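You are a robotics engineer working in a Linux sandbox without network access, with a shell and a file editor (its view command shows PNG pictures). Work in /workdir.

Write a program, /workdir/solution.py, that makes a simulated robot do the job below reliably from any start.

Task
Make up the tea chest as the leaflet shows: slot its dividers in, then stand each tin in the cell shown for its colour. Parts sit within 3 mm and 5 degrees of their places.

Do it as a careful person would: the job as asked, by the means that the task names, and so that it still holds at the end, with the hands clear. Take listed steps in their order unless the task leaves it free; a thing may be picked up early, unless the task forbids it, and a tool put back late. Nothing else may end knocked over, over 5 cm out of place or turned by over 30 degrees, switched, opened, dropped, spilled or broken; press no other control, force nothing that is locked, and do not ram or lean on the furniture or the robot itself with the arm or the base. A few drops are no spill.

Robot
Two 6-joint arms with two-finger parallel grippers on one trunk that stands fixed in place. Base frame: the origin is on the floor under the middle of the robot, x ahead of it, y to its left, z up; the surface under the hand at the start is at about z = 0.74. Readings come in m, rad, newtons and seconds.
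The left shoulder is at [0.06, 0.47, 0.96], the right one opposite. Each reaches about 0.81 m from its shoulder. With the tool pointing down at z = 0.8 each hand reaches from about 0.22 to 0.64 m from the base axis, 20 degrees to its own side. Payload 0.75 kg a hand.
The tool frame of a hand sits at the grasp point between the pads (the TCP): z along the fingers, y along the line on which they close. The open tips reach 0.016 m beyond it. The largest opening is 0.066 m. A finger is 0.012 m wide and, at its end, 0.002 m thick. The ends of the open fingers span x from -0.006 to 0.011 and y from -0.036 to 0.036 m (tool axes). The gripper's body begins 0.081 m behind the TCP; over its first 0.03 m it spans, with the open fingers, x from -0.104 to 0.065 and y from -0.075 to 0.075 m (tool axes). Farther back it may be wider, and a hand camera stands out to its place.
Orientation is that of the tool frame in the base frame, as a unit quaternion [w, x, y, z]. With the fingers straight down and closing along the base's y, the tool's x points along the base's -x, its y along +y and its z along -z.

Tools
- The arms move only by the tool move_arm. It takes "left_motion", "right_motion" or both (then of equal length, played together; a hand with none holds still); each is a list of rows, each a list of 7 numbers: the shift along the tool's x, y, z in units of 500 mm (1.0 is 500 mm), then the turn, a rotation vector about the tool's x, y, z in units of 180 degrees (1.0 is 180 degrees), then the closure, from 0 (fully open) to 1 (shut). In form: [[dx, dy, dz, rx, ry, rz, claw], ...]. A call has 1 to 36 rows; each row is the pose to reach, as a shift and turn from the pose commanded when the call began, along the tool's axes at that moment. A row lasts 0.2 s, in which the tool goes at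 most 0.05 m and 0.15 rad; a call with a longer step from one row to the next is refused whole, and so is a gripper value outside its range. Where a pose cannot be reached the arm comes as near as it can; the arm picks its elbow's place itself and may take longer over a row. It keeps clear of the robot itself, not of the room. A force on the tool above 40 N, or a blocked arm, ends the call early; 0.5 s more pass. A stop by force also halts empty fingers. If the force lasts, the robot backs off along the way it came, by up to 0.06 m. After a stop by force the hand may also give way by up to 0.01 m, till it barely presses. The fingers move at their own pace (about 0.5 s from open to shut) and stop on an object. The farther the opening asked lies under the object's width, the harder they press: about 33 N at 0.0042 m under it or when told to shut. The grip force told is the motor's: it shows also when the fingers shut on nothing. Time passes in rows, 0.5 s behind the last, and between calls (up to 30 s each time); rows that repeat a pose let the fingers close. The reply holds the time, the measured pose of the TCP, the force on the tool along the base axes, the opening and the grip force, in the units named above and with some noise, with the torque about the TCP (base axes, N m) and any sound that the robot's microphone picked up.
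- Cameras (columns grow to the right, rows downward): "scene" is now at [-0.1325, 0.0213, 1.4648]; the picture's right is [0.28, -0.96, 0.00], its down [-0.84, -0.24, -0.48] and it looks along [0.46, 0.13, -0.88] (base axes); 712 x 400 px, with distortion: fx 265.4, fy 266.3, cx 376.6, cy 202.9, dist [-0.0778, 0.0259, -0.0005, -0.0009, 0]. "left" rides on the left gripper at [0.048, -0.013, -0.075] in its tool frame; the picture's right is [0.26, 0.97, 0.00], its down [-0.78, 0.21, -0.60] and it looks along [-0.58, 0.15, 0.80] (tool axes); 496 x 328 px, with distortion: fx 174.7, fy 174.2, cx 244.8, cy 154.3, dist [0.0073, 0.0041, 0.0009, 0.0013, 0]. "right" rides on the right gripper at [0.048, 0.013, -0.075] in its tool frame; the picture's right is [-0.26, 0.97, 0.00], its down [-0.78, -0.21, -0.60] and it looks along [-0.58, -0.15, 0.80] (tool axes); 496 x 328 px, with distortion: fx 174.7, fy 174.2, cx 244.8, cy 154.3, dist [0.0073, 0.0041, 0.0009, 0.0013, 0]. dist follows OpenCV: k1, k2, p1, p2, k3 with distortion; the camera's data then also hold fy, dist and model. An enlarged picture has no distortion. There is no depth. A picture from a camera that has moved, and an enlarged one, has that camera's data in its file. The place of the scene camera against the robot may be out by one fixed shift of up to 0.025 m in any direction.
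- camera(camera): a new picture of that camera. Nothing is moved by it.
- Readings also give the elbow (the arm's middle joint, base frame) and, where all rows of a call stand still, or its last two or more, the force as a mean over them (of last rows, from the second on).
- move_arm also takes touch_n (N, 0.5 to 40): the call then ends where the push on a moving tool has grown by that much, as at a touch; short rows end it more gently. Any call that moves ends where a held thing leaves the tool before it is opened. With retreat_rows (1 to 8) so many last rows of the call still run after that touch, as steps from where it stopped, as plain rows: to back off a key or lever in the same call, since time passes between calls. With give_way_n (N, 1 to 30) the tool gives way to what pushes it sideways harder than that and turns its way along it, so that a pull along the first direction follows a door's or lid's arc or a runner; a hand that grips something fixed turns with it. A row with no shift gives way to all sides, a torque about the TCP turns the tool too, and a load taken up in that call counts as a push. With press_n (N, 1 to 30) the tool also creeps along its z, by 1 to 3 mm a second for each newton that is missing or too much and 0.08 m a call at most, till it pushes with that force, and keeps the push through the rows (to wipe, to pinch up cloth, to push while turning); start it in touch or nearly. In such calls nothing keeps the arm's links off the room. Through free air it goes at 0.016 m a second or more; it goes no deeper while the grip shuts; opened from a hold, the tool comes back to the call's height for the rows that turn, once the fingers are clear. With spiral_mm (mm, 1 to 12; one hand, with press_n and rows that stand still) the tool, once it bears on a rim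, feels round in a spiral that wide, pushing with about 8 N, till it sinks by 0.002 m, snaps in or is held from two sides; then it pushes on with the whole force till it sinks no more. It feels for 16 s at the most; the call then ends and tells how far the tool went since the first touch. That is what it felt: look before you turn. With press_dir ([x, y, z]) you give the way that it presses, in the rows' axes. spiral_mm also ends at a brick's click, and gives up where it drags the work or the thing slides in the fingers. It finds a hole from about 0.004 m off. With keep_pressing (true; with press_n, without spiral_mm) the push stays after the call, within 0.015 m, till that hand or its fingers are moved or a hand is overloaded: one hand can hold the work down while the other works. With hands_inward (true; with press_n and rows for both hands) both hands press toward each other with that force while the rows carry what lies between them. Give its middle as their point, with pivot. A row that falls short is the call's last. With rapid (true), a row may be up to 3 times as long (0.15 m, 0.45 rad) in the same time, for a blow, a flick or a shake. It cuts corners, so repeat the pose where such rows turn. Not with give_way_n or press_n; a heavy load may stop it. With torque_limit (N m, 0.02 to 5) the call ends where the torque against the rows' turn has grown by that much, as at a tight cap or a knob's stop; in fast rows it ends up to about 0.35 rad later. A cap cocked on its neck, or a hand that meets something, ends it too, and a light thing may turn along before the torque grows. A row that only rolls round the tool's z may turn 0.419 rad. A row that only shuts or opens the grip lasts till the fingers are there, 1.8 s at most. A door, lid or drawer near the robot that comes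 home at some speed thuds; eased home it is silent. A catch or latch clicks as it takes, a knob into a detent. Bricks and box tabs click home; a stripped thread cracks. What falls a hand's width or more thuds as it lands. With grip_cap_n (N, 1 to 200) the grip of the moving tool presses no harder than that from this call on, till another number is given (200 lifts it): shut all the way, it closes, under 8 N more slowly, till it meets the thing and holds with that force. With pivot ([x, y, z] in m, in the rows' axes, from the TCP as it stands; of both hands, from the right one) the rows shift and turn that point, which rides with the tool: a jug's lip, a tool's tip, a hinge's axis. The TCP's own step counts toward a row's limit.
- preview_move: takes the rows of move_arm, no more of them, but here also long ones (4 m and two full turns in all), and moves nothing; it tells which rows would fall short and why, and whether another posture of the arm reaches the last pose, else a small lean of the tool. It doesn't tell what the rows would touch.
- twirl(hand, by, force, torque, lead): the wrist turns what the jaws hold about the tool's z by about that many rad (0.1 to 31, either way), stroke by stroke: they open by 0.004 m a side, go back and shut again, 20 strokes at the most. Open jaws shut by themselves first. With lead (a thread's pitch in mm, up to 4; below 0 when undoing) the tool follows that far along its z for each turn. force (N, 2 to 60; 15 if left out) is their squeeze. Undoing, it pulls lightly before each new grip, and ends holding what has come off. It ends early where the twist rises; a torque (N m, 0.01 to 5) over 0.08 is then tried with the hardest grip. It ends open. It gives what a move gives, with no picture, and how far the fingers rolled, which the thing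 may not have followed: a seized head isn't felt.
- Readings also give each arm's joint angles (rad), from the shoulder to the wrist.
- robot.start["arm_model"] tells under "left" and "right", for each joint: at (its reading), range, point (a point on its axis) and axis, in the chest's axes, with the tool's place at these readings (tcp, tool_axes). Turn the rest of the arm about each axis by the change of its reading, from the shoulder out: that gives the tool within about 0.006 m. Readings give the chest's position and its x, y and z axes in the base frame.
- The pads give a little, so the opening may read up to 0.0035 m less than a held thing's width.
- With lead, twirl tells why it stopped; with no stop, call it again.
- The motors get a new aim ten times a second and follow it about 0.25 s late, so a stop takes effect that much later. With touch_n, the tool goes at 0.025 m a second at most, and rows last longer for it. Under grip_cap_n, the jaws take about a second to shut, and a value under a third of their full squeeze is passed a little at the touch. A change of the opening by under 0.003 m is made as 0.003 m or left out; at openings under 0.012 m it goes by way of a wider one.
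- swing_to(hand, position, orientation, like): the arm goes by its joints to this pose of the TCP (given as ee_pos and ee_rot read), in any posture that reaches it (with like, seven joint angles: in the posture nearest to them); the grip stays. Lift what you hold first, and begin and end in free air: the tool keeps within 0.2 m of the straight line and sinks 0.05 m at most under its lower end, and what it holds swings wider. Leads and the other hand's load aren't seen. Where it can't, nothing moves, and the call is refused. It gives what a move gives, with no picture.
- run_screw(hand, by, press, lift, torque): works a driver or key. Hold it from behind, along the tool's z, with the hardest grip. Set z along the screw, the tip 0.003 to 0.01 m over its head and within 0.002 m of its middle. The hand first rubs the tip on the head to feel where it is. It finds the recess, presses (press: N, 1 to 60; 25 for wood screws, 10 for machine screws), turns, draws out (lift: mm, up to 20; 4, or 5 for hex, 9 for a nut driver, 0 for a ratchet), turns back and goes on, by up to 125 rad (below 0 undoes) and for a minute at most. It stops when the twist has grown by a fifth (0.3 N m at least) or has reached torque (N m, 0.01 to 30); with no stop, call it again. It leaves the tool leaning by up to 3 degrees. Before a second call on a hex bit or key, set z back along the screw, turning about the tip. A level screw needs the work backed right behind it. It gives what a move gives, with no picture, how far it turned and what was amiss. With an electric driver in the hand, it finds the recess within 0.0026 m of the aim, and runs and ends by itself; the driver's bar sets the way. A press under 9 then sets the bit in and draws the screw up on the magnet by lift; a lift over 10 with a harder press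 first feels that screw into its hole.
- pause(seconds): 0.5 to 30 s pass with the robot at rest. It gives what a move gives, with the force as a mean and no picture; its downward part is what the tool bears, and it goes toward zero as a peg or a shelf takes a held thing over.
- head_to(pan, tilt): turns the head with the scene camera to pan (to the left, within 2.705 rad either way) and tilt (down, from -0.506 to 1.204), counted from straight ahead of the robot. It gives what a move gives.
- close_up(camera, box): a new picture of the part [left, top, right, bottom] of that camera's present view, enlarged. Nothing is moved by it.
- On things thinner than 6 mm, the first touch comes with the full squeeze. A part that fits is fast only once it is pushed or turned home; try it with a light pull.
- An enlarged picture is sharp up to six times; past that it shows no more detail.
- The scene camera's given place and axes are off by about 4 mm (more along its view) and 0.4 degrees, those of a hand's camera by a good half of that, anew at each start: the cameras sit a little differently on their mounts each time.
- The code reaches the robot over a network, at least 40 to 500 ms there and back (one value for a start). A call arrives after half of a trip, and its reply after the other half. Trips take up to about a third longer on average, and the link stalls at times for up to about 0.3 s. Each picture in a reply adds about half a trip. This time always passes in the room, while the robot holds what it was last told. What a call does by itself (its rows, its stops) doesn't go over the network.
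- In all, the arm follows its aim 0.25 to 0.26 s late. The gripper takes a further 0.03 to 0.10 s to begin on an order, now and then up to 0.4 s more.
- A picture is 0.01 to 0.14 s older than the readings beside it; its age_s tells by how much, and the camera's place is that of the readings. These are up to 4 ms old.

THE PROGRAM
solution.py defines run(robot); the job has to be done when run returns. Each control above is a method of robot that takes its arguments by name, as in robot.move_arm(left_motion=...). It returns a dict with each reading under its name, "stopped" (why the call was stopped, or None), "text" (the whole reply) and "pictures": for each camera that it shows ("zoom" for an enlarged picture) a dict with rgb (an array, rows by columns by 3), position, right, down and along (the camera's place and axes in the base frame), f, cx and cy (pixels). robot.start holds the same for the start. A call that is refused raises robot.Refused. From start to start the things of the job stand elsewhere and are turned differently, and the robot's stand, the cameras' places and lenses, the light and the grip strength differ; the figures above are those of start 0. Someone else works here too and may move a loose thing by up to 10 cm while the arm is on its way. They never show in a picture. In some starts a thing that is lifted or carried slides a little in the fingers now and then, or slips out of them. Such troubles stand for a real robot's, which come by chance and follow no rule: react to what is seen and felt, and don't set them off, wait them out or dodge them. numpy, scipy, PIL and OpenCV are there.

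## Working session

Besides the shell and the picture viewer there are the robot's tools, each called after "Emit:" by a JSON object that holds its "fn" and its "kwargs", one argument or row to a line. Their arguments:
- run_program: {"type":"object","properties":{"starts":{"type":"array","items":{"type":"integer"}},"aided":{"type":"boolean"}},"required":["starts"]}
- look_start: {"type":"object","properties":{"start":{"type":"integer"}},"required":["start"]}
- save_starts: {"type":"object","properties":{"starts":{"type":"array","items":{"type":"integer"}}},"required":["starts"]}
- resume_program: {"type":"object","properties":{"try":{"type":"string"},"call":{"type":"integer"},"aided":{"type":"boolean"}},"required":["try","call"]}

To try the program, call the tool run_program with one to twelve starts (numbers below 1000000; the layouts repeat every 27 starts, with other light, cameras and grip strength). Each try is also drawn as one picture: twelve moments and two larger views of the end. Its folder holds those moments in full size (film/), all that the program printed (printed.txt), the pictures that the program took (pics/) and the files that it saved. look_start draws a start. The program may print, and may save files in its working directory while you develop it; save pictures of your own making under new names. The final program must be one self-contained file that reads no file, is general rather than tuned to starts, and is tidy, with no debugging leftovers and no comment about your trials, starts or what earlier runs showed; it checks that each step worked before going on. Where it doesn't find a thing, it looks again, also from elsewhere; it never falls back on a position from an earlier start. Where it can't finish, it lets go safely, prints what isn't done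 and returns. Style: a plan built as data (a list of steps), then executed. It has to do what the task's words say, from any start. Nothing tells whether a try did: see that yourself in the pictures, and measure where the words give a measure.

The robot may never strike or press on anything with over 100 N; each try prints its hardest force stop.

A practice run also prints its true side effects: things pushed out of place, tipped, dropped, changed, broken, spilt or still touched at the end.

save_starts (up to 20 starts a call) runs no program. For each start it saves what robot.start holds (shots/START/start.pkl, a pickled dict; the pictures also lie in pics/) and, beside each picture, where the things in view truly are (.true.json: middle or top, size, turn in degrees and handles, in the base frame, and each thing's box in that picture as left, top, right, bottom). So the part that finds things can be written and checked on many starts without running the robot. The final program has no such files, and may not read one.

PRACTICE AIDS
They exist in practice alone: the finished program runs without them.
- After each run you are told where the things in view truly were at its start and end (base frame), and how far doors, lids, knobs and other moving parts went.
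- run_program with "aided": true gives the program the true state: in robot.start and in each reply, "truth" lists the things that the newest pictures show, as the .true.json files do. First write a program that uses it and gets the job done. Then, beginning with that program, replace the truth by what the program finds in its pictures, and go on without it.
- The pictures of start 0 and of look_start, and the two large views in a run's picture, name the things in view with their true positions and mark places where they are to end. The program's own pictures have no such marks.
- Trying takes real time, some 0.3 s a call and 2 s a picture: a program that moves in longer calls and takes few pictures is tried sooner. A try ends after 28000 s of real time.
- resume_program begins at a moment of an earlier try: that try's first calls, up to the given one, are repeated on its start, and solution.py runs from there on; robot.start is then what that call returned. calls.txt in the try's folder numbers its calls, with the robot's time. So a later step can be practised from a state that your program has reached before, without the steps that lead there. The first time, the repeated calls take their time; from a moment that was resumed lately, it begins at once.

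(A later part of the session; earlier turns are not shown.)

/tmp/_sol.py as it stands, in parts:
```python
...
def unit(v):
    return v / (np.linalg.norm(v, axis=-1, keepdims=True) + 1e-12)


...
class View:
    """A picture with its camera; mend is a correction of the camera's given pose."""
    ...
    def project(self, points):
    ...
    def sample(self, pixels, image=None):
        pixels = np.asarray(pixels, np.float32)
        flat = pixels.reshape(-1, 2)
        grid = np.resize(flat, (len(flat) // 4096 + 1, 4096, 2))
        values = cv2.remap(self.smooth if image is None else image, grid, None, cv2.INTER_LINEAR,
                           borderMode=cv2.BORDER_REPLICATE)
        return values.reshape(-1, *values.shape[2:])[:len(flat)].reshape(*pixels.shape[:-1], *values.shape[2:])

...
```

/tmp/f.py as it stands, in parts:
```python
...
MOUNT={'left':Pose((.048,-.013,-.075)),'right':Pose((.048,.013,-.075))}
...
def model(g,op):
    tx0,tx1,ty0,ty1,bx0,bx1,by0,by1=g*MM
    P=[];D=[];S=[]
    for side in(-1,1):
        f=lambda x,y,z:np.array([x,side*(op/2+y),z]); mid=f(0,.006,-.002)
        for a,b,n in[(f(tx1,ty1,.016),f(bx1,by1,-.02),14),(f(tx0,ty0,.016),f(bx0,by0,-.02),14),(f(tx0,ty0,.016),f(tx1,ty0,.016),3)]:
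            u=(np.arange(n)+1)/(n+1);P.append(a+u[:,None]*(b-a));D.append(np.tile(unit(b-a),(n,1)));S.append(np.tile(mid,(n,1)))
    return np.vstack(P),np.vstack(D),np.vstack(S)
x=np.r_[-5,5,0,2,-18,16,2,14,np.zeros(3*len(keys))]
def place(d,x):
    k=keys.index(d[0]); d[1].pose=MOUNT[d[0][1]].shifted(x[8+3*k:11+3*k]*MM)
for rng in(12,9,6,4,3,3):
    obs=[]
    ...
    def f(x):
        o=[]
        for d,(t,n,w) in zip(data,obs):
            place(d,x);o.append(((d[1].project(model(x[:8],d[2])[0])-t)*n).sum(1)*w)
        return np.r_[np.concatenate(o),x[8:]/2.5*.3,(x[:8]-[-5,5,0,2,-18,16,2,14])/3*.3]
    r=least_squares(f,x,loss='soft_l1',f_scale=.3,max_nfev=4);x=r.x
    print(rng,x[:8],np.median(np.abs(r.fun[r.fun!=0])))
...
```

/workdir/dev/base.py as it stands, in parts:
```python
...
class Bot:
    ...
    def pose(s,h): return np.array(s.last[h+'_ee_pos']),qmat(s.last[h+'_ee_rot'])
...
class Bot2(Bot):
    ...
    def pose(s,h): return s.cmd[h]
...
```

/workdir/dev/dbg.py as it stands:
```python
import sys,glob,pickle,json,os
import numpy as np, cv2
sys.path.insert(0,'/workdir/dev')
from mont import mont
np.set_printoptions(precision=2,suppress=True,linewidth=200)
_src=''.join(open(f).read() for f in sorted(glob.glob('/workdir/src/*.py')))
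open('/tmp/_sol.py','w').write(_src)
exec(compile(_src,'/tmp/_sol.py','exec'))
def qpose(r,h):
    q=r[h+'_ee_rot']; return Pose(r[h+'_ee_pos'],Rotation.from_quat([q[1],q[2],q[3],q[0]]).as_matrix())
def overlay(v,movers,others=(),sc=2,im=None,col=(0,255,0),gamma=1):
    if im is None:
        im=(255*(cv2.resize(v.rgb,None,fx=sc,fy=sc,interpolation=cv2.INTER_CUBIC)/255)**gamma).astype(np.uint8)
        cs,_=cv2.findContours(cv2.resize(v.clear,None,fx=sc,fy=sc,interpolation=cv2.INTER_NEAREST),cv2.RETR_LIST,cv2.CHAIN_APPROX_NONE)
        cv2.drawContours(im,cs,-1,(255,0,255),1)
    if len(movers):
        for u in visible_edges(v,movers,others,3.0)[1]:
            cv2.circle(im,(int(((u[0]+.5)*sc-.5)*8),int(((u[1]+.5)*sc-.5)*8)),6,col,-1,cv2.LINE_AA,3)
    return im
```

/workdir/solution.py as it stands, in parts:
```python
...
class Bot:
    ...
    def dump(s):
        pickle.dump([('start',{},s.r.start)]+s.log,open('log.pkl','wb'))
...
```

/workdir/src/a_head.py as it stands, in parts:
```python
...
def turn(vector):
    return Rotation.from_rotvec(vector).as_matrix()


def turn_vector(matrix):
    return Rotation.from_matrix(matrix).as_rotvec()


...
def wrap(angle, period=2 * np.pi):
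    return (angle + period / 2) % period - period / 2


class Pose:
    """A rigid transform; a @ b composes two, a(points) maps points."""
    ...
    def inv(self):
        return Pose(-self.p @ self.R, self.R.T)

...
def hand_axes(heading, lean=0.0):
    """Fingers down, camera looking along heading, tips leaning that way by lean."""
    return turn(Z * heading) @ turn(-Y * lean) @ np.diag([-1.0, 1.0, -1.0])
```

View /tmp/m1.png

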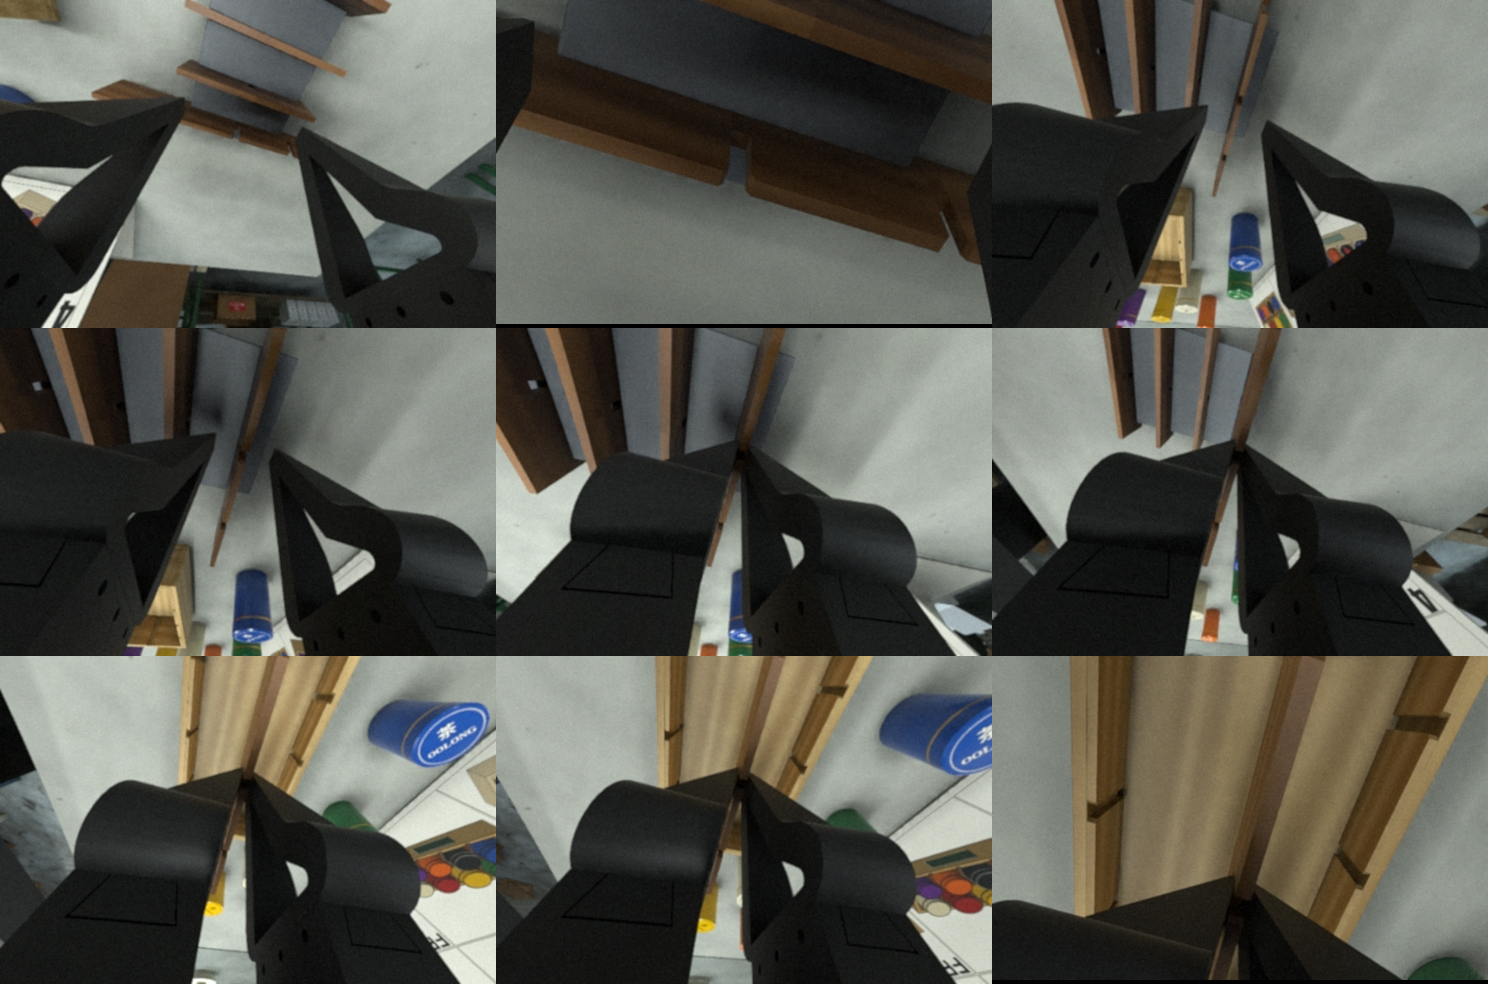

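View /tmp/m.png

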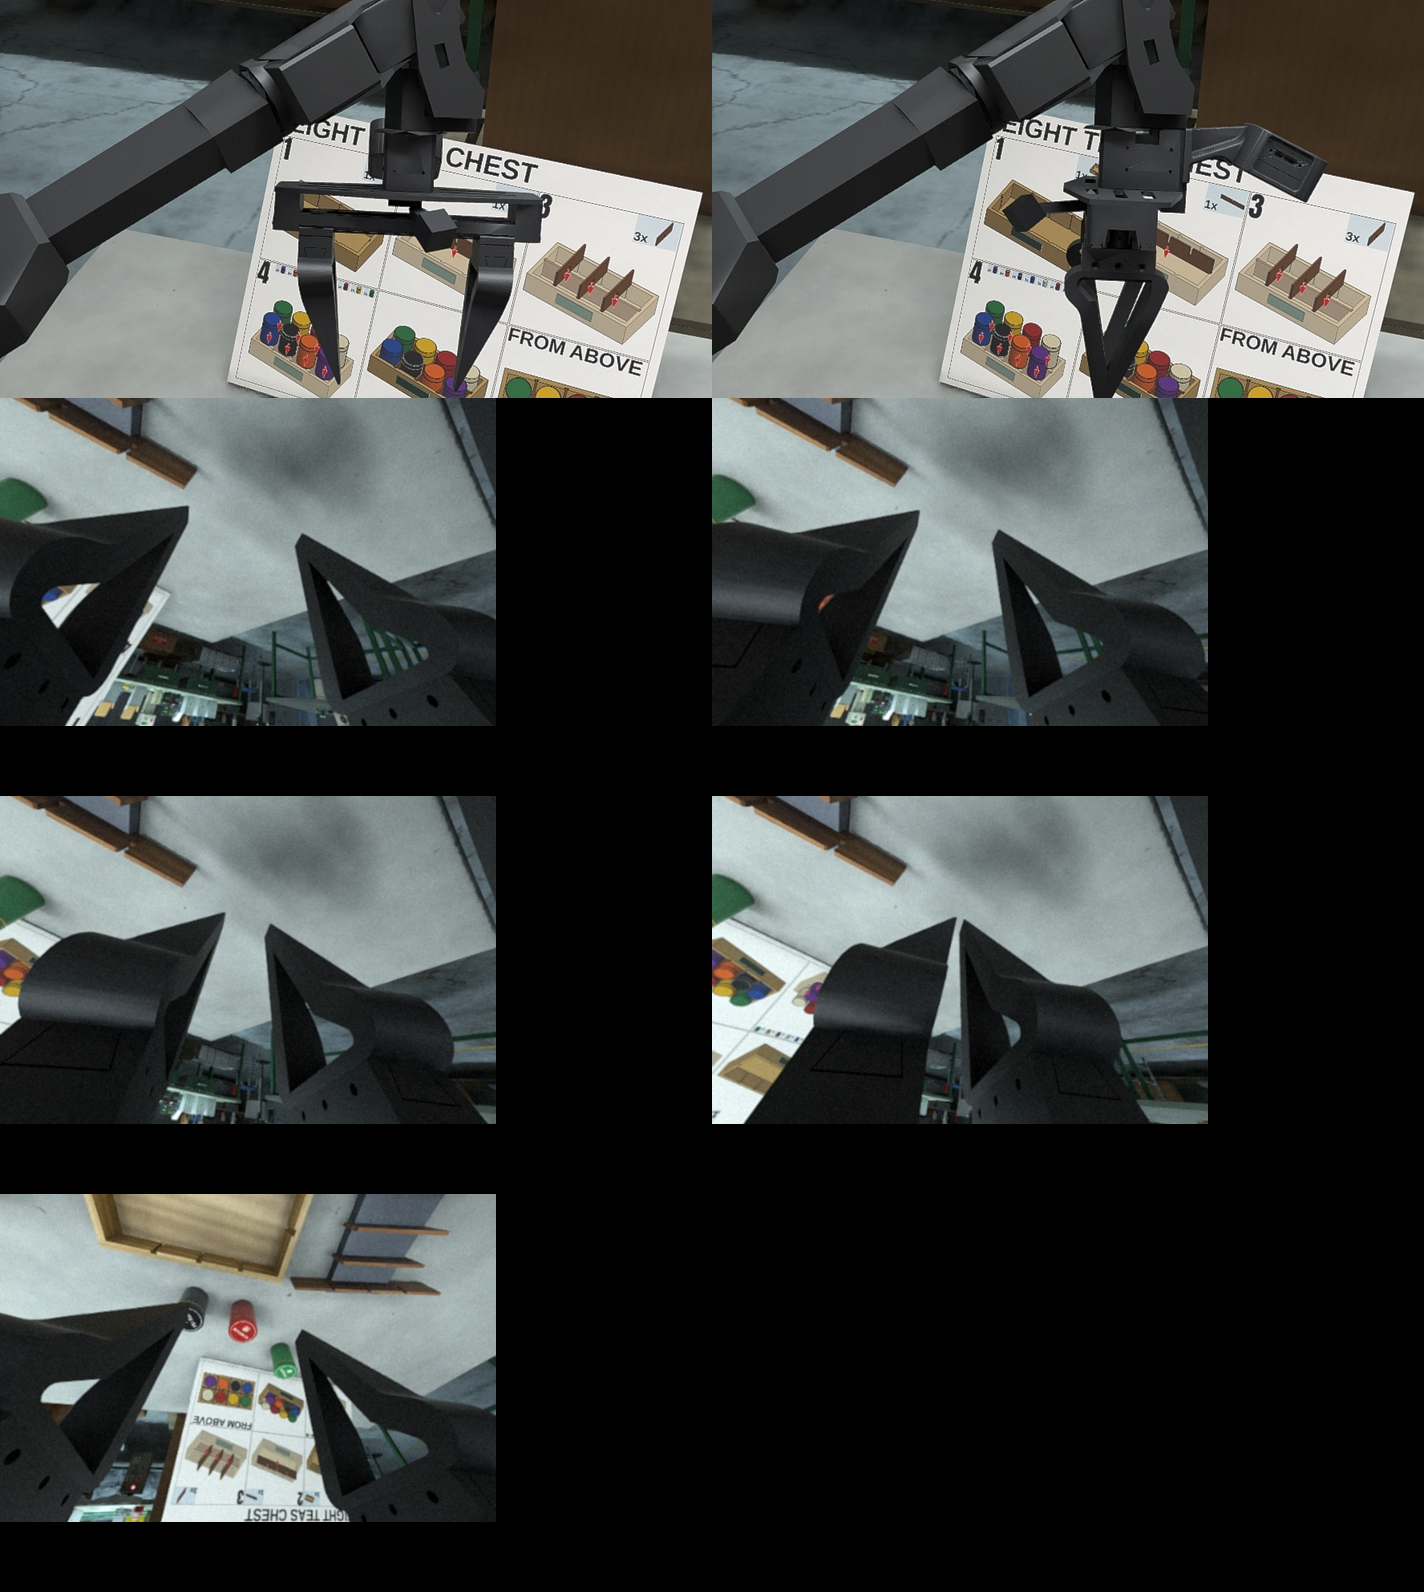

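```bash
cd /workdir && cp /tmp/f.py dev/fingerfit.py && python - <<'E'
s=open('dev/fingerfit.py').read()
s=s.replace("x=np.r_[-5,5,0,2,-18,16,2,14,np.zeros(3*len(keys))]","G0=np.array([-1.5,8,0.2,3.1,-14.9,16.1,3.9,15.4])\nx=np.r_[G0,np.zeros(3*len(keys))]")
s=s.replace("for rng in(12,9,6,4,3,3):","""def grid(d):
    v=d[1];v.pose=MOUNT[d[0][1]];P,D,S=model(x[:8],d[2]);u=v.project(P);t=unit(v.project(P+MM*D)-u);n=np.c_[-t[:,1],t[:,0]]
    n*=np.sign(((u-v.project(S))*n).sum(1))[:,None]
    g=np.stack(np.meshgrid(np.arange(-7,7.1,.7),np.arange(-7,7.1,.7),np.arange(-14,14.1,1.4)),-1).reshape(-1,3)@v.pose.R.T
    U=v.project(P[None]-g[:,None]*MM); G=v.smooth.mean(2)
    sc=np.tanh((v.sample(U+1.5*n,G)-v.sample(U-1.5*n,G))/40).mean(1)
    return g,sc
for k,key in enumerate(keys):
    gs=[grid(d) for d in data if d[0]==key]; sc=np.mean([g[1] for g in gs],0); x[8+3*k:11+3*k]=gs[0][0][sc.argmax()]; print(key,x[8+3*k:11+3*k],round(sc.max(),2))
for rng in(4,3,3,2,2):""")
s=s.replace("(x[:8]-[-5,5,0,2,-18,16,2,14])/3*.3","(x[:8]-G0)/3*.3").replace("max_nfev=4","max_nfev=12")
open('dev/fingerfit.py','w').write(s)
E
time python dev/fingerfit.py
```

```text
left [ 47.79 -12.68 -74.83] [0.54 0.6  0.16] [[0.2568, 0.9665, 0.0001], [-0.7756, 0.2062, -0.5966], [-0.5766, 0.1532, 0.8025]] [-0.54377, -0.41822, 1.26341]
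right [ 47.57  12.66 -74.58] [0.43 0.46 0.16] [[-0.2559, 0.9667, -0.0002], [-0.7757, -0.2054, -0.5967], [-0.5769, -0.1526, 0.8024]] [-0.44843, -0.58231, 1.75917]
(0, 'left') [-1.25  1.78  2.25] 0.87
(0, 'right') [ 2.97  2.96 -2.54] 0.99
(1, 'left') [-0.18 -2.85  0.42] 0.86
(1, 'right') [ 0.99  1.71 -0.71] 0.9
(2, 'left') [-2.08  2.   -0.13] 0.82
(2, 'right') [-0.72  0.53 -0.42] 0.95
(3, 'left') [ 1.78  0.25 -5.75] 0.87
(3, 'right') [ 0.53  2.31 -2.66] 0.99
(4, 'left') [ 3.76 -1.   -7.58] 0.95
(4, 'right') [-0.26 -0.07  1.54] 0.95
(5, 'left') [-3.77  1.    4.08] 0.98
(5, 'right') [ 1.88  0.5  -3.79] 0.93
(6, 'left') [-2.35 -0.1  -1.67] 0.95
(6, 'right') [ 1.44  1.1  -2.25] 0.96
(7, 'left') [-1.98  1.25  1.83] 0.77
(7, 'right') [-2.62  0.03 -0.13] 0.87
(8, 'left') [-3.51  0.93  2.54] 0.87
(8, 'right') [0.54 0.14 0.42] 0.89
(9, 'left') [-2.7   2.89  0.99] 0.96
(9, 'right') [ 0.17 -2.85 -0.42] 0.98
(10, 'left') [0.72 0.53 0.42] 0.92
(10, 'right') [-2.34  0.11  1.83] 0.92
(11, 'left') [-0.36 -1.35 -0.  ] 0.93
(11, 'right') [ 0.44 -0.61 -1.54] 0.97
(12, 'left') [-0.18 -0.68 -0.  ] 0.89
(12, 'right') [ 1.97  1.24 -5.33] 0.98
(13, 'left') [-1.07  0.28  2.66] 0.9
(13, 'right') [-1.17  1.14  1.12] 0.96
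(14, 'left') [ 2.98 -0.79  0.55] 0.97
(14, 'right') [-2.36 -2.07 -2.09] 0.98
(15, 'left') [ 1.89  1.67 -0.71] 0.89
(15, 'right') [-0.44  2.78  1.96] 0.92
(16, 'left') [ 3.03 -1.53 -7.99] 0.93
(16, 'right') [1.01 1.71 2.79] 0.96
4 [ -1.32   8.38   0.08   2.2  -13.91  15.84   3.46  16.95] 0.11097407202755272
3 [ -1.31   8.39   0.08   2.13 -13.91  15.76   3.46  17.23] 0.1046478661579703
3 [ -1.32   8.39   0.09   2.13 -13.91  15.77   3.47  17.2 ] 0.10296645936988927
2 [ -1.33   8.38   0.09   2.14 -13.92  15.77   3.47  17.22] 0.10386552590369875
2 [ -1.33   8.37   0.09   2.18 -13.92  15.78   3.47  17.19] 0.10220843479235438
[-0.04  0.52 -0.3 ] [1.9  1.41 2.52]
{(2, 'left'): array([-2.09,  2.03,  0.62]), (2, 'right'): array([-0.89,  0.6 ,  0.22]), (15, 'left'): array([ 1.87,  1.94, -0.2 ]), (15, 'right'): array([0.13, 2.79, 0.92]), (16, 'left'): array([ 2.7 , -1.34, -6.78]), (16, 'right'): array([1.09, 1.64, 3.34])}
real	0m25.991s
user	0m28.581s
sys	0m0.709s
```

View /tmp/m.png

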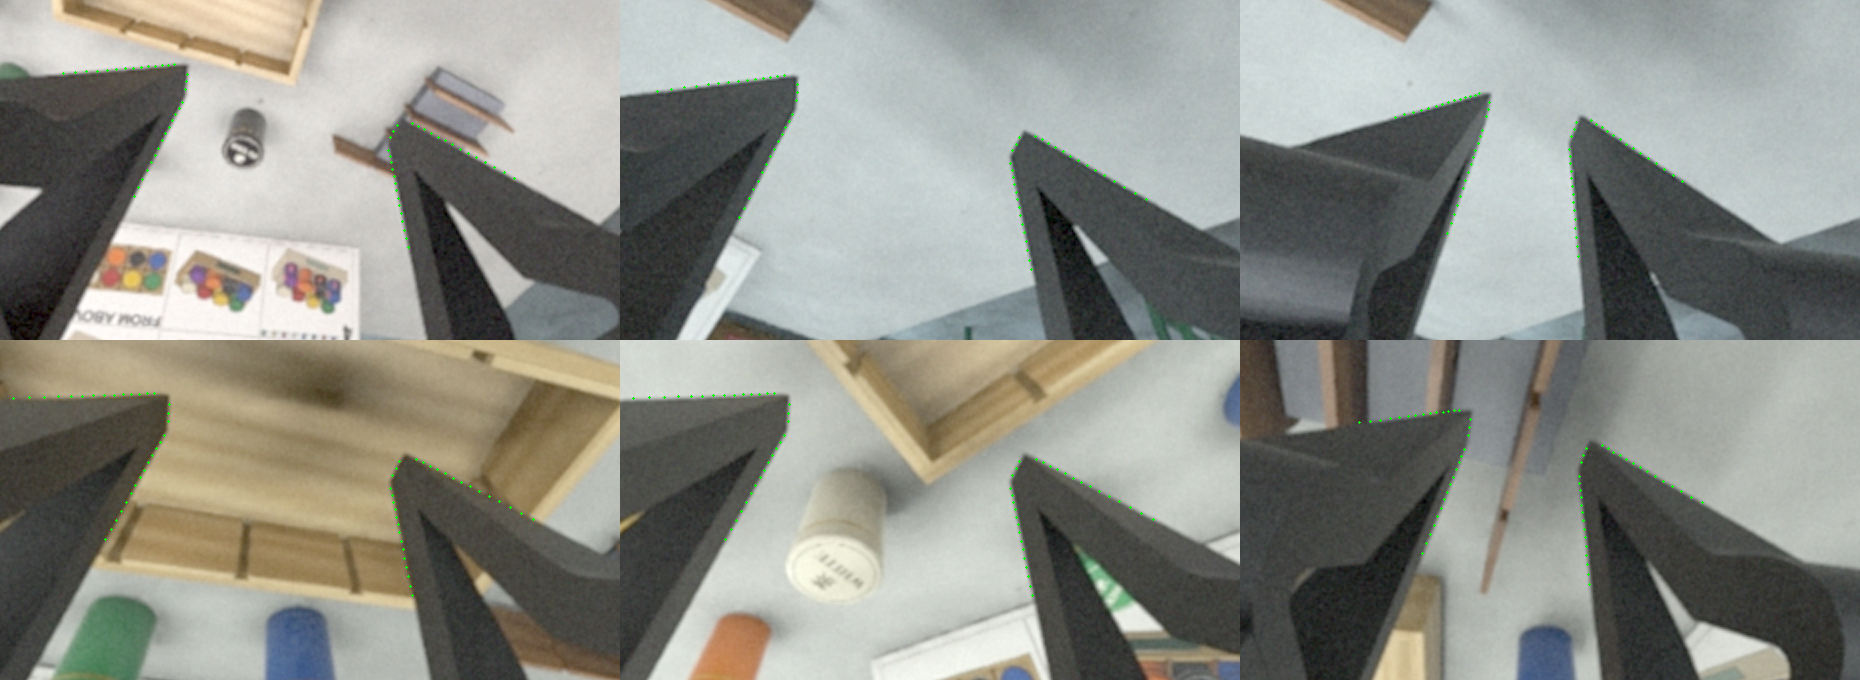

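```bash
cd /workdir
python - <<'E'
import pickle,numpy as np
np.set_printoptions(precision=4,suppress=True,linewidth=200)
d=pickle.load(open('/workdir/shots/3/start.pkl','rb'))
print(d.keys()); print(d['text'] if 'text' in d else '')
for h in('left','right'):
    for k,v in d['arm_model'][h].items(): print(h,k,np.array(v) if not isinstance(v,str) else v)
for s in range(17):
    d=pickle.load(open(f'/workdir/shots/{s}/start.pkl','rb'))
    print(s,np.array(d['left_ee_pos']),np.array(d['left_ee_rot']),np.array(d['right_ee_pos']),np.array(d['right_ee_rot']))
E
```

```text
dict_keys(['stopped', 'text', 'time_s', 'left_ee_pos', 'left_ee_rot', 'left_wrist_force', 'left_torque', 'left_opening', 'left_finger_force', 'left_joint angles', 'left_elbow', 'right_ee_pos', 'right_ee_rot', 'right_wrist_force', 'right_torque', 'right_opening', 'right_finger_force', 'right_joint angles', 'right_elbow', 'chest position', 'chest axes', 'head pan, tilt', 'pictures', 'arm_model'])
time_s: 0.0
left_ee_pos: [0.3331, 0.1177, 0.9984]
left_ee_rot: [-0.007, 0.002, 1.0, 0.008]
left_wrist_force: [0.1, -0.1, 0.1]
left_torque: [-0.02, 0.0, 0.01]
left_opening: 0.066
left_finger_force: 0.1
left_joint angles: [0.911, 0.323, 0.0, 1.34, 0.0, 1.501, 0.908]
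left_elbow: [0.1531, 0.35, 1.226]
right_ee_pos: [0.2675, -0.1095, 1.0732]
right_ee_rot: [-0.005, -0.002, 1.0, -0.008]
right_wrist_force: [-0.1, 0.8, -0.1]
right_torque: [-0.01, 0.04, 0.02]
right_opening: 0.066
right_finger_force: 0.2
right_joint angles: [1.047, 0.213, 0.0, 1.25, 0.002, 1.698, 1.042]
right_elbow: [0.1211, -0.3651, 1.2411]
chest position: [0.0001, 0.0, 0.96]
chest axes: [[1.0, -0.0002, 0.0], [0.0002, 1.0, 0.0], [0.0, 0.0, 1.0]]
head pan, tilt: [0.195, 0.963]
left at [0.9112 0.3222 0.     1.3406 0.0009 1.5003 0.9069]
left range [[-3.0543  3.0543]
 [-1.8151  1.2217]
 [ 0.      0.    ]
 [ 0.0349  3.1067]
 [-3.0543  3.0543]
 [-1.8326  2.1991]
 [-3.0543  3.0543]]
left point [[ 0.06    0.47   -0.048 ]
 [ 0.06    0.47    0.    ]
 [ 0.06    0.47    0.    ]
 [ 0.1528  0.3503  0.2657]
 [ 0.2748  0.1929  0.2473]
 [ 0.3359  0.1142  0.2381]
 [ 0.3344  0.1159  0.1334]]
left axis [[ 0.      0.     -1.    ]
 [ 0.7903  0.6127  0.    ]
 [ 0.      0.      0.    ]
 [ 0.7903  0.6127  0.    ]
 [-0.6101  0.787   0.0919]
 [ 0.7903  0.6128 -0.0008]
 [ 0.0138 -0.0165  0.9998]]
left slides [False False False False False False False]
left tcp [0.3332 0.1175 0.0384]
left tool_axes [[-0.9999  0.0034  0.0131]
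 [ 0.0037  0.9999  0.0165]
 [-0.013   0.0165 -0.9998]]
right at [1.0475 0.2133 0.     1.2495 0.0024 1.698  1.0425]
right range [[-3.0543  3.0543]
 [-1.8151  1.2217]
 [ 0.      0.    ]
 [ 0.0349  3.1067]
 [-3.0543  3.0543]
 [-1.8326  2.1991]
 [-3.0543  3.0543]]
right point [[ 0.06   -0.47   -0.0481]
 [ 0.06   -0.47    0.    ]
 [ 0.06   -0.47    0.    ]
 [ 0.1208 -0.3646  0.2806]
 [ 0.2202 -0.1923  0.3022]
 [ 0.2699 -0.1062  0.3129]
 [ 0.2687 -0.1078  0.2082]]
right axis [[ 0.      0.      1.    ]
 [-0.8662  0.4998  0.    ]
 [ 0.      0.      0.    ]
 [-0.8662  0.4998  0.    ]
 [ 0.4968  0.8611  0.1078]
 [-0.8663  0.4995  0.0024]
 [-0.0116 -0.0153 -0.9998]]
right slides [False False False False False False False]
right tcp [ 0.2676 -0.1093  0.1132]
right tool_axes [[-0.9999 -0.0043  0.0109]
 [-0.0045  0.9999 -0.0153]
 [-0.0109 -0.0153 -0.9998]]
0 [0.3462 0.07   0.9787] [-0.007  0.002  1.     0.009] [ 0.3992 -0.2673  1.0219] [-0.009 -0.002  1.    -0.006]
1 [0.2821 0.067  1.0701] [-0.006  0.001  1.     0.01 ] [ 0.3484 -0.2302  1.0183] [-0.007 -0.001  1.    -0.005]
2 [0.3276 0.261  1.0758] [-0.008  0.001  1.     0.007] [ 0.285  -0.0411  1.0437] [-0.006 -0.003  1.    -0.01 ]
3 [0.3331 0.1177 0.9984] [-0.007  0.002  1.     0.008] [ 0.2675 -0.1095  1.0732] [-0.005 -0.002  1.    -0.008]
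4 [0.2826 0.0638 1.0819] [-0.005  0.003  1.     0.01 ] [ 0.4497 -0.2906  0.9892] [-0.009 -0.002  1.    -0.004]
5 [0.3372 0.1049 0.9849] [-0.006  0.001  1.     0.009] [ 0.3601 -0.212   1.0265] [-0.007 -0.002  1.    -0.006]
6 [0.2798 0.0761 1.063 ] [-0.005  0.003  1.     0.01 ] [ 0.3519 -0.2255  1.0488] [-0.007 -0.001  1.    -0.006]
7 [0.3344 0.1142 0.9966] [-0.006  0.002  1.     0.008] [ 0.3795 -0.1727  0.984 ] [-0.009 -0.002  1.    -0.008]
8 [0.3413 0.0901 1.0107] [-0.007  0.003  1.     0.01 ] [ 0.3599 -0.2108  0.9874] [-0.008 -0.002  1.    -0.007]
9 [0.3461 0.2349 1.0698] [-0.008  0.001  1.     0.006] [ 0.3348 -0.1092  0.9836] [-0.007 -0.003  1.    -0.009]
10 [0.3107 0.1693 1.0829] [-0.007  0.002  1.     0.008] [ 0.3374 -0.0998  1.0251] [-0.007 -0.003  1.    -0.009]
11 [0.2736 0.0958 1.0784] [-0.005  0.002  1.     0.009] [ 0.3254 -0.1364  1.0529] [-0.007 -0.002  1.    -0.009]
12 [0.3125 0.1668 1.055 ] [-0.006  0.002  1.     0.008] [ 0.3197 -0.1501  1.0174] [-0.006 -0.003  1.    -0.008]
13 [0.3468 0.0666 0.9585] [-0.007  0.003  1.     0.011] [ 0.3766 -0.1793  1.0025] [-0.008 -0.002  1.    -0.007]
14 [ 0.3515 -0.0079  0.9568] [-0.007  0.004  1.     0.011] [ 0.3304 -0.3938  1.0603] [-0.009  0.     1.    -0.003]
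15 [0.3619 0.2091 1.0416] [-0.009  0.001  1.     0.007] [ 0.2755 -0.0857  1.0702] [-0.006 -0.003  1.    -0.01 ]
16 [0.3268 0.1352 1.0335] [-0.007  0.003  1.     0.009] [ 0.381  -0.2305  1.0384] [-0.009 -0.002  1.    -0.005]
```

```bash
cd /workdir && python - <<'E'
s=open('src/a_head.py').read()
s=s.replace("    return Rotation.from_rotvec(vector).as_matrix()\n","    return cv2.Rodrigues(np.array(vector, float))[0]\n")
open('src/a_head.py','w').write(s)
E
cat > src/d_arm.py <<'E'
# ---------------------------------------------------------------- arms

class Chain:
    """The six joints of one arm."""

    def __init__(self, model, trunk):
        real = [i for i, axis in enumerate(model["axis"]) if np.linalg.norm(axis) > 0.5]
        self.home, self.limits = np.array(model["at"])[real], np.array(model["range"])[real]
        self.points = trunk(np.array(model["point"])[real])
        self.axes = unit(np.array(model["axis"])[real]) @ trunk.R.T
        self.tool = trunk @ Pose(model["tcp"], Rotation.from_matrix(np.transpose(model["tool_axes"])).as_matrix())
        self.shoulder = self.points[1]
        self.wrist = self.tool.inv()(self.points[4])

    def forward(self, q):
        """The tool's pose and its Jacobian."""
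        R, t = np.eye(3), np.zeros(3)
        points, axes = np.empty((6, 3)), np.empty((6, 3))
        for i in range(6):
            points[i], axes[i] = R @ self.points[i] + t, R @ self.axes[i]
            step = turn(axes[i] * (q[i] - self.home[i]))
            R, t = step @ R, step @ (t - points[i]) + points[i]
        tool = Pose(t, R) @ self.tool
        return tool, np.vstack([np.cross(axes, tool.p - points).T, axes.T])

    def inverse(self, goal, near=None):
        """Joint angles for a pose, found from those given or from the start's posture."""
        q = self.guess(goal) if near is None else np.array(near, float)
        for _ in range(25):
            tool, jacobian = self.forward(q)
            miss = np.r_[goal.p - tool.p, turn_vector(goal.R @ tool.R.T)]
            if np.abs(miss).max() < 2e-6:
                break
            step = np.linalg.solve(jacobian.T @ jacobian + 1e-7 * np.eye(6), jacobian.T @ miss)
            q += step * min(1.0, 0.4 / np.abs(step).max())
        if near is None:
            q[5] = wrap(q[5])
        return q

    def guess(self, goal):
        q = self.home.copy()
        here, there = self.points[4] - self.shoulder, goal(self.wrist) - self.shoulder
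        q[0] += wrap(np.arctan2(there[1], there[0]) - np.arctan2(here[1], here[0])) * self.axes[0, 2]
        rest = self.forward(q)[0].R.T @ goal.R
        q[5] += np.arctan2(rest[1, 0] - rest[0, 1], rest[0, 0] + rest[1, 1]) * (self.axes[5] @ self.tool.R[:, 2])
        return q

    def stretch(self, goal):
        return np.linalg.norm(goal(self.wrist) - self.shoulder)
E
cat > build.sh <<'E'
#!/bin/sh
# build.sh [extra files]: concatenates src/*.py (and dev overrides) into solution.py
cd /workdir
python - "$@" <<'P'
import glob,sys
parts=[open(f).read().strip('\n') for f in sorted(glob.glob('src/*.py'))+sys.argv[1:]]
open('solution.py','w').write('\n\n\n'.join(parts)+'\n')
P
E
chmod +x build.sh
cat > dev/t1.py <<'E'
import pickle
np.set_printoptions(precision=1,suppress=True,linewidth=200)
def qpose(r,h):
    q=r[h+'_ee_rot']; return Pose(r[h+'_ee_pos'],Rotation.from_quat([q[1],q[2],q[3],q[0]]).as_matrix())
def quat(R): return list(np.roll(Rotation.from_matrix(R).as_quat(),1))
def run(robot):
    log=[('start',{},robot.start)]
    def call(n,**k):
        r=getattr(robot,n)(**k); log.append((n,k,r)); return r
    ch={h:Chain(robot.start['arm_model'][h],Pose((0,0,.96))) for h in('left','right')}
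    for h,s in(('right',-1),('left',1)):
        g=Pose((.25,.55*s,1.08),hand_axes(0))
        r=call('swing_to',hand=h,position=list(g.p),orientation=quat(g.R))
        print(r['text'])
        print(h,'lead',(ch[h].inverse(g)-ch[h].inverse(qpose(r,h)))*1000)
        r=call('move_arm',**{h+'_motion':[[0,0,0,0,0,0,0]]*2})
        print(h,'lead',(ch[h].inverse(g)-ch[h].inverse(qpose(r,h)))*1000)
    call('head_to',pan=0.,tilt=.9)
    pic=call('camera',camera='scene')['pictures']['scene']
    v=View(pic)
    def zoom(P):
        u=v.project(P); lo,hi=u.min(0),u.max(0); c=(lo+hi)/2; half=v.size/2*((hi-lo)/v.size).max()
        c=np.clip(c,half,v.size-half)
        call('close_up',camera='scene',box=[int(x) for x in np.r_[c-half,c+half]])
    zoom(np.array([(x,y,z) for x in(.17,.72) for y in(-.52,.52) for z in(.74,.8)]))
    zoom(np.array([(x,y,z) for x in(.62,.85) for y in(-.4,.5) for z in(.74,1.03)]))
    pickle.dump(log,open('log.pkl','wb'))
E
./build.sh dev/t1.py && python -c "import solution"
```

```text
(no output)
```

Emit:
{"fn": "run_program", "kwargs": {
  "starts": [0,1,2,3,4,5,6,7,8,9,10,11],
  "aided": true
}}

```text
start 0: the program ran to its end; ended at 10 s after 8 calls; force stops 0; side effects: none; picture: runs/010_start0/film.png
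truly, at the start (base frame, m): bamboo tea chest middle [0.495, -0.028, 0.763], turned -151.0 degrees; long divider middle [0.41, 0.225, 0.766], turned -80.0 degrees; short divider middle [0.304, 0.207, 0.766], turned -80.0 degrees; short divider middle [0.339, 0.213, 0.766], turned -80.0 degrees; short divider middle [0.375, 0.219, 0.766], turned -80.0 degrees; green tea tin middle [0.436, -0.351, 0.773], turned -174.0 degrees; yellow tea tin middle [0.519, -0.306, 0.773], turned -1.0 degrees; red tea tin middle [0.312, -0.043, 0.773], turned 151.0 degrees; cream tea tin middle [0.603, -0.284, 0.773], turned -53.0 degrees; blue tea tin middle [0.278, -0.222, 0.773], turned -49.0 degrees; black tea tin middle [0.371, -0.192, 0.773], turned 81.0 degrees; orange tea tin middle [0.379, -0.269, 0.773], turned -56.0 degrees; purple tea tin middle [0.276, -0.309, 0.773], turned -129.0 degrees; divider stand middle [0.357, 0.216, 0.749], turned -80.0 degrees
truly, at the end (base frame, m): bamboo tea chest middle [0.495, -0.028, 0.763], turned -151.0 degrees; long divider middle [0.41, 0.225, 0.766], turned -80.0 degrees; short divider middle [0.304, 0.207, 0.766], turned -80.0 degrees; short divider middle [0.339, 0.213, 0.766], turned -80.0 degrees; short divider middle [0.375, 0.219, 0.766], turned -80.0 degrees; green tea tin middle [0.436, -0.351, 0.773], turned -174.0 degrees; yellow tea tin middle [0.519, -0.306, 0.773], turned -1.0 degrees; red tea tin middle [0.312, -0.043, 0.773], turned 151.0 degrees; cream tea tin middle [0.603, -0.284, 0.773], turned -53.0 degrees; blue tea tin middle [0.278, -0.222, 0.773], turned -49.0 degrees; black tea tin middle [0.371, -0.192, 0.773], turned 81.0 degrees; orange tea tin middle [0.379, -0.269, 0.773], turned -56.0 degrees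; purple tea tin middle [0.276, -0.309, 0.773], turned -129.0 degrees
time_s: 1.9
left_ee_pos: [0.3462, 0.07, 0.9787]
left_ee_rot: [-0.007, 0.002, 1.0, 0.009]
left_wrist_force: [-0.4, 1.0, 0.6]
left_torque: [0.08, -0.01, 0.04]
left_opening: 0.066
left_finger_force: 0.0
left_joint angles: [0.949, 0.504, 0.0, 1.117, 0.002, 1.543, 0.946]
left_elbow: [0.1749, 0.3101, 1.1939]
right_ee_pos: [0.252, -0.5495, 1.0777]
right_ee_rot: [-0.005, 0.001, 1.0, 0.001]
right_wrist_force: [4.8, 0.6, 2.5]
right_torque: [-0.01, -0.07, -0.07]
right_opening: 0.066
right_finger_force: 0.1
right_joint angles: [-0.389, -0.492, 0.0, 1.979, -0.003, 1.663, -0.389]
right_elbow: [-0.0219, -0.436, 1.2529]
chest position: [0.0001, -0.0, 0.96]
chest axes: [[1.0, -0.0001, 0.0], [0.0001, 1.0, 0.0], [0.0, 0.0, 1.0]]
head pan, tilt: [0.279, 1.073]
right lead [ -7.8 -11.5   0.3   1.9   1.2  -9.6]
right lead [ -7.7 -10.3  -1.9   1.9   2.2  -9.5]
time_s: 5.8
left_ee_pos: [0.2519, 0.5489, 1.0773]
left_ee_rot: [-0.004, 0.002, 1.0, -0.002]
left_wrist_force: [3.6, -0.2, 3.1]
left_torque: [0.0, -0.05, 0.07]
left_opening: 0.066
left_finger_force: 0.1
left_joint angles: [-0.391, -0.494, 0.0, 1.983, -0.002, 1.663, -0.394]
left_elbow: [-0.023, 0.4359, 1.2521]
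right_ee_pos: [0.2513, -0.5492, 1.0771]
right_ee_rot: [-0.006, 0.001, 1.0, 0.001]
right_wrist_force: [4.6, -0.2, 2.0]
right_torque: [0.01, -0.04, -0.1]
right_opening: 0.066
right_finger_force: 0.1
right_joint angles: [-0.391, -0.492, 0.0, 1.983, -0.003, 1.665, -0.389]
right_elbow: [-0.0232, -0.4362, 1.2529]
chest position: [0.0001, -0.0, 0.96]
chest axes: [[1.0, 0.0001, 0.0], [-0.0001, 1.0, 0.0], [0.0, 0.0, 1.0]]
head pan, tilt: [0.279, 1.073]
left lead [-7.8 -9.6 -2.4 -0.6  3.1 -3.9]
left lead [-7.5 -8.9 -3.9 -0.6  3.9 -3.5]

start 1: the program ran to its end; ended at 8 s after 8 calls; force stops 0; side effects: none; picture: runs/010_start1/film.png
truly, at the start (base frame, m): bamboo tea chest middle [0.333, -0.002, 0.763], turned 111.0 degrees; long divider middle [0.465, 0.246, 0.766], turned -61.0 degrees; short divider middle [0.371, 0.193, 0.766], turned -61.0 degrees; short divider middle [0.402, 0.211, 0.766], turned -61.0 degrees; short divider middle [0.434, 0.228, 0.766], turned -61.0 degrees; green tea tin middle [0.35, -0.295, 0.773], turned -134.0 degrees; yellow tea tin middle [0.274, -0.168, 0.773], turned 76.0 degrees; red tea tin middle [0.452, -0.414, 0.773], turned 5.0 degrees; cream tea tin middle [0.557, -0.165, 0.773], turned -2.0 degrees; blue tea tin middle [0.476, 0.014, 0.773], turned 158.0 degrees; black tea tin middle [0.258, -0.408, 0.773], turned 33.0 degrees; orange tea tin middle [0.477, -0.175, 0.773], turned 17.0 degrees; purple tea tin middle [0.547, -0.361, 0.773], turned 143.0 degrees; divider stand middle [0.418, 0.22, 0.749], turned -61.0 degrees; leaflet middle [0.73, -0.116, 0.873], turned -90.0 degrees
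truly, at the end (base frame, m): bamboo tea chest middle [0.333, -0.002, 0.763], turned 111.0 degrees; long divider middle [0.465, 0.246, 0.766], turned -61.0 degrees; short divider middle [0.371, 0.193, 0.766], turned -61.0 degrees; short divider middle [0.402, 0.211, 0.766], turned -61.0 degrees; short divider middle [0.434, 0.228, 0.766], turned -61.0 degrees; green tea tin middle [0.35, -0.295, 0.773], turned -134.0 degrees; yellow tea tin middle [0.274, -0.168, 0.773], turned 76.0 degrees; red tea tin middle [0.452, -0.414, 0.773], turned 5.0 degrees; cream tea tin middle [0.557, -0.165, 0.773], turned -2.0 degrees; blue tea tin middle [0.476, 0.014, 0.773], turned 158.0 degrees; black tea tin middle [0.258, -0.408, 0.773], turned 33.0 degrees; orange tea tin middle [0.477, -0.175, 0.773], turned 17.0 degrees; purple tea tin middle [0.547, -0.361, 0.773], turned 143.0 degrees
time_s: 2.0
left_ee_pos: [0.2825, 0.0674, 1.0702]
left_ee_rot: [-0.004, 0.001, 1.0, 0.011]
left_wrist_force: [-0.8, 1.6, -1.2]
left_torque: [-0.07, 0.01, 0.01]
left_opening: 0.066
left_finger_force: 0.1
left_joint angles: [1.066, 0.394, 0.0, 0.99, -0.002, 1.782, 1.065]
left_elbow: [0.1421, 0.3211, 1.2141]
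right_ee_pos: [0.252, -0.5493, 1.0767]
right_ee_rot: [-0.007, -0.001, 1.0, 0.003]
right_wrist_force: [2.7, -0.3, 2.7]
right_torque: [-0.02, -0.06, -0.1]
right_opening: 0.066
right_finger_force: 0.0
right_joint angles: [-0.389, -0.489, 0.0, 1.981, -0.002, 1.665, -0.393]
right_elbow: [-0.022, -0.436, 1.253]
chest position: [0.0001, -0.0002, 0.9601]
chest axes: [[1.0, 0.0, 0.0], [0.0, 1.0, 0.0], [0.0, 0.0, 1.0]]
head pan, tilt: [-0.096, 0.848]
right lead [ -6.7 -14.4  -1.1  -0.2   0.3  -4.7]
right lead [ -6.3 -13.8  -1.8  -0.2   0.4  -2.3]
time_s: 5.5
left_ee_pos: [0.2511, 0.5493, 1.0777]
left_ee_rot: [-0.007, 0.001, 1.0, -0.001]
left_wrist_force: [3.7, 0.6, 2.8]
left_torque: [0.03, 0.08, 0.05]
left_opening: 0.066
left_finger_force: 0.1
left_joint angles: [-0.389, -0.492, 0.0, 1.981, -0.003, 1.669, -0.393]
left_elbow: [-0.0232, 0.4359, 1.2521]
right_ee_pos: [0.2515, -0.5493, 1.0764]
right_ee_rot: [-0.007, -0.001, 1.0, 0.003]
right_wrist_force: [2.7, -0.2, 1.4]
right_torque: [-0.02, -0.07, -0.06]
right_opening: 0.066
right_finger_force: 0.1
right_joint angles: [-0.391, -0.49, 0.0, 1.983, -0.002, 1.665, -0.394]
right_elbow: [-0.022, -0.436, 1.253]
chest position: [0.0001, -0.0002, 0.9601]
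chest axes: [[1.0, 0.0, 0.0], [0.0, 1.0, 0.0], [0.0, 0.0, 1.0]]
head pan, tilt: [-0.096, 0.848]
left lead [ -8.5 -10.9  -0.2   3.5  -2.6  -6.2]
left lead [ -8.6 -10.1  -1.4   3.5  -2.2  -4.3]

start 2: the program ran to its end; ended at 8 s after 8 calls; force stops 0; side effects: none; picture: runs/010_start2/film.png
truly, at the start (base frame, m): bamboo tea chest middle [0.457, 0.156, 0.763], turned -89.0 degrees; long divider middle [0.555, 0.416, 0.766], turned -95.0 degrees; short divider middle [0.447, 0.425, 0.766], turned -95.0 degrees; short divider middle [0.483, 0.422, 0.766], turned -95.0 degrees; short divider middle [0.519, 0.419, 0.766], turned -95.0 degrees; green tea tin middle [0.614, 0.093, 0.773], turned 137.0 degrees; yellow tea tin middle [0.468, -0.102, 0.773], turned -39.0 degrees; red tea tin middle [0.304, -0.343, 0.773], turned 166.0 degrees; cream tea tin middle [0.524, -0.012, 0.773], turned -176.0 degrees; blue tea tin middle [0.6, 0.21, 0.773], turned 63.0 degrees; black tea tin middle [0.336, -0.073, 0.773], turned -80.0 degrees; orange tea tin middle [0.573, -0.169, 0.773], turned -25.0 degrees; purple tea tin middle [0.38, -0.158, 0.773], turned 89.0 degrees; divider stand middle [0.501, 0.421, 0.749], turned -95.0 degrees
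truly, at the end (base frame, m): bamboo tea chest middle [0.457, 0.156, 0.763], turned -89.0 degrees; long divider middle [0.555, 0.416, 0.766], turned -95.0 degrees; short divider middle [0.447, 0.425, 0.766], turned -95.0 degrees; short divider middle [0.483, 0.422, 0.766], turned -95.0 degrees; short divider middle [0.519, 0.419, 0.766], turned -95.0 degrees; green tea tin middle [0.614, 0.093, 0.773], turned 137.0 degrees; yellow tea tin middle [0.468, -0.102, 0.773], turned -39.0 degrees; red tea tin middle [0.304, -0.343, 0.773], turned 166.0 degrees; cream tea tin middle [0.524, -0.012, 0.773], turned -176.0 degrees; blue tea tin middle [0.6, 0.21, 0.773], turned 63.0 degrees; black tea tin middle [0.336, -0.073, 0.773], turned -80.0 degrees; orange tea tin middle [0.573, -0.169, 0.773], turned -25.0 degrees; purple tea tin middle [0.38, -0.158, 0.773], turned 89.0 degrees; black roller middle [0.31, -0.76, 0.752], turned -90.0 degrees; rusty roller middle [0.41, -0.77, 0.752], turned -90.0 degrees; divider stand middle [0.501, 0.421, 0.749], turned -95.0 degrees
time_s: 2.4
left_ee_pos: [0.3276, 0.261, 1.0758]
left_ee_rot: [-0.008, 0.001, 1.0, 0.006]
left_wrist_force: [-1.0, 0.4, -0.6]
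left_torque: [0.02, 0.02, 0.05]
left_opening: 0.0659
left_finger_force: 0.0
left_joint angles: [0.663, -0.052, 0.0, 1.58, 0.0, 1.635, 0.66]
left_elbow: [0.0951, 0.4429, 1.2629]
right_ee_pos: [0.2515, -0.5493, 1.0779]
right_ee_rot: [-0.007, -0.003, 1.0, 0.003]
right_wrist_force: [3.4, -0.8, 2.8]
right_torque: [0.03, 0.09, -0.06]
right_opening: 0.0659
right_finger_force: 0.0
right_joint angles: [-0.391, -0.49, 0.0, 1.977, -0.002, 1.67, -0.396]
right_elbow: [-0.022, -0.4358, 1.2532]
chest position: [0.0, -0.0001, 0.9599]
chest axes: [[1.0, -0.0001, 0.0], [0.0001, 1.0, 0.0], [0.0, 0.0, 1.0]]
head pan, tilt: [-0.208, 0.705]
right lead [ -5.8 -13.2   2.1  -0.1  -4.1   0.2]
right lead [ -5.7 -12.   -1.1  -0.1  -2.1   0.3]
time_s: 5.4
left_ee_pos: [0.2521, 0.5494, 1.0778]
left_ee_rot: [-0.005, 0.002, 1.0, -0.002]
left_wrist_force: [3.6, 0.7, 3.0]
left_torque: [0.03, -0.08, 0.06]
left_opening: 0.0659
left_finger_force: 0.0
left_joint angles: [-0.391, -0.49, 0.0, 1.979, -0.002, 1.665, -0.394]
left_elbow: [-0.0221, 0.4359, 1.2531]
right_ee_pos: [0.251, -0.5492, 1.077]
right_ee_rot: [-0.007, -0.003, 1.0, 0.003]
right_wrist_force: [3.3, -0.8, 1.6]
right_torque: [-0.01, 0.09, -0.04]
right_opening: 0.0659
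right_finger_force: 0.0
right_joint angles: [-0.393, -0.492, 0.0, 1.981, -0.002, 1.669, -0.4]
right_elbow: [-0.022, -0.4358, 1.2532]
chest position: [0.0, -0.0001, 0.9599]
chest axes: [[1.0, 0.0, 0.0], [0.0, 1.0, 0.0], [0.0, 0.0, 1.0]]
head pan, tilt: [-0.208, 0.705]
left lead [ -6.7 -12.2   1.1   0.1   0.3  -2.7]
left lead [ -6.3 -11.5  -0.    0.1   0.8  -2.3]

start 3: the program ran to its end; ended at 10 s after 8 calls; force stops 0; side effects: none; picture: runs/010_start3/film.png
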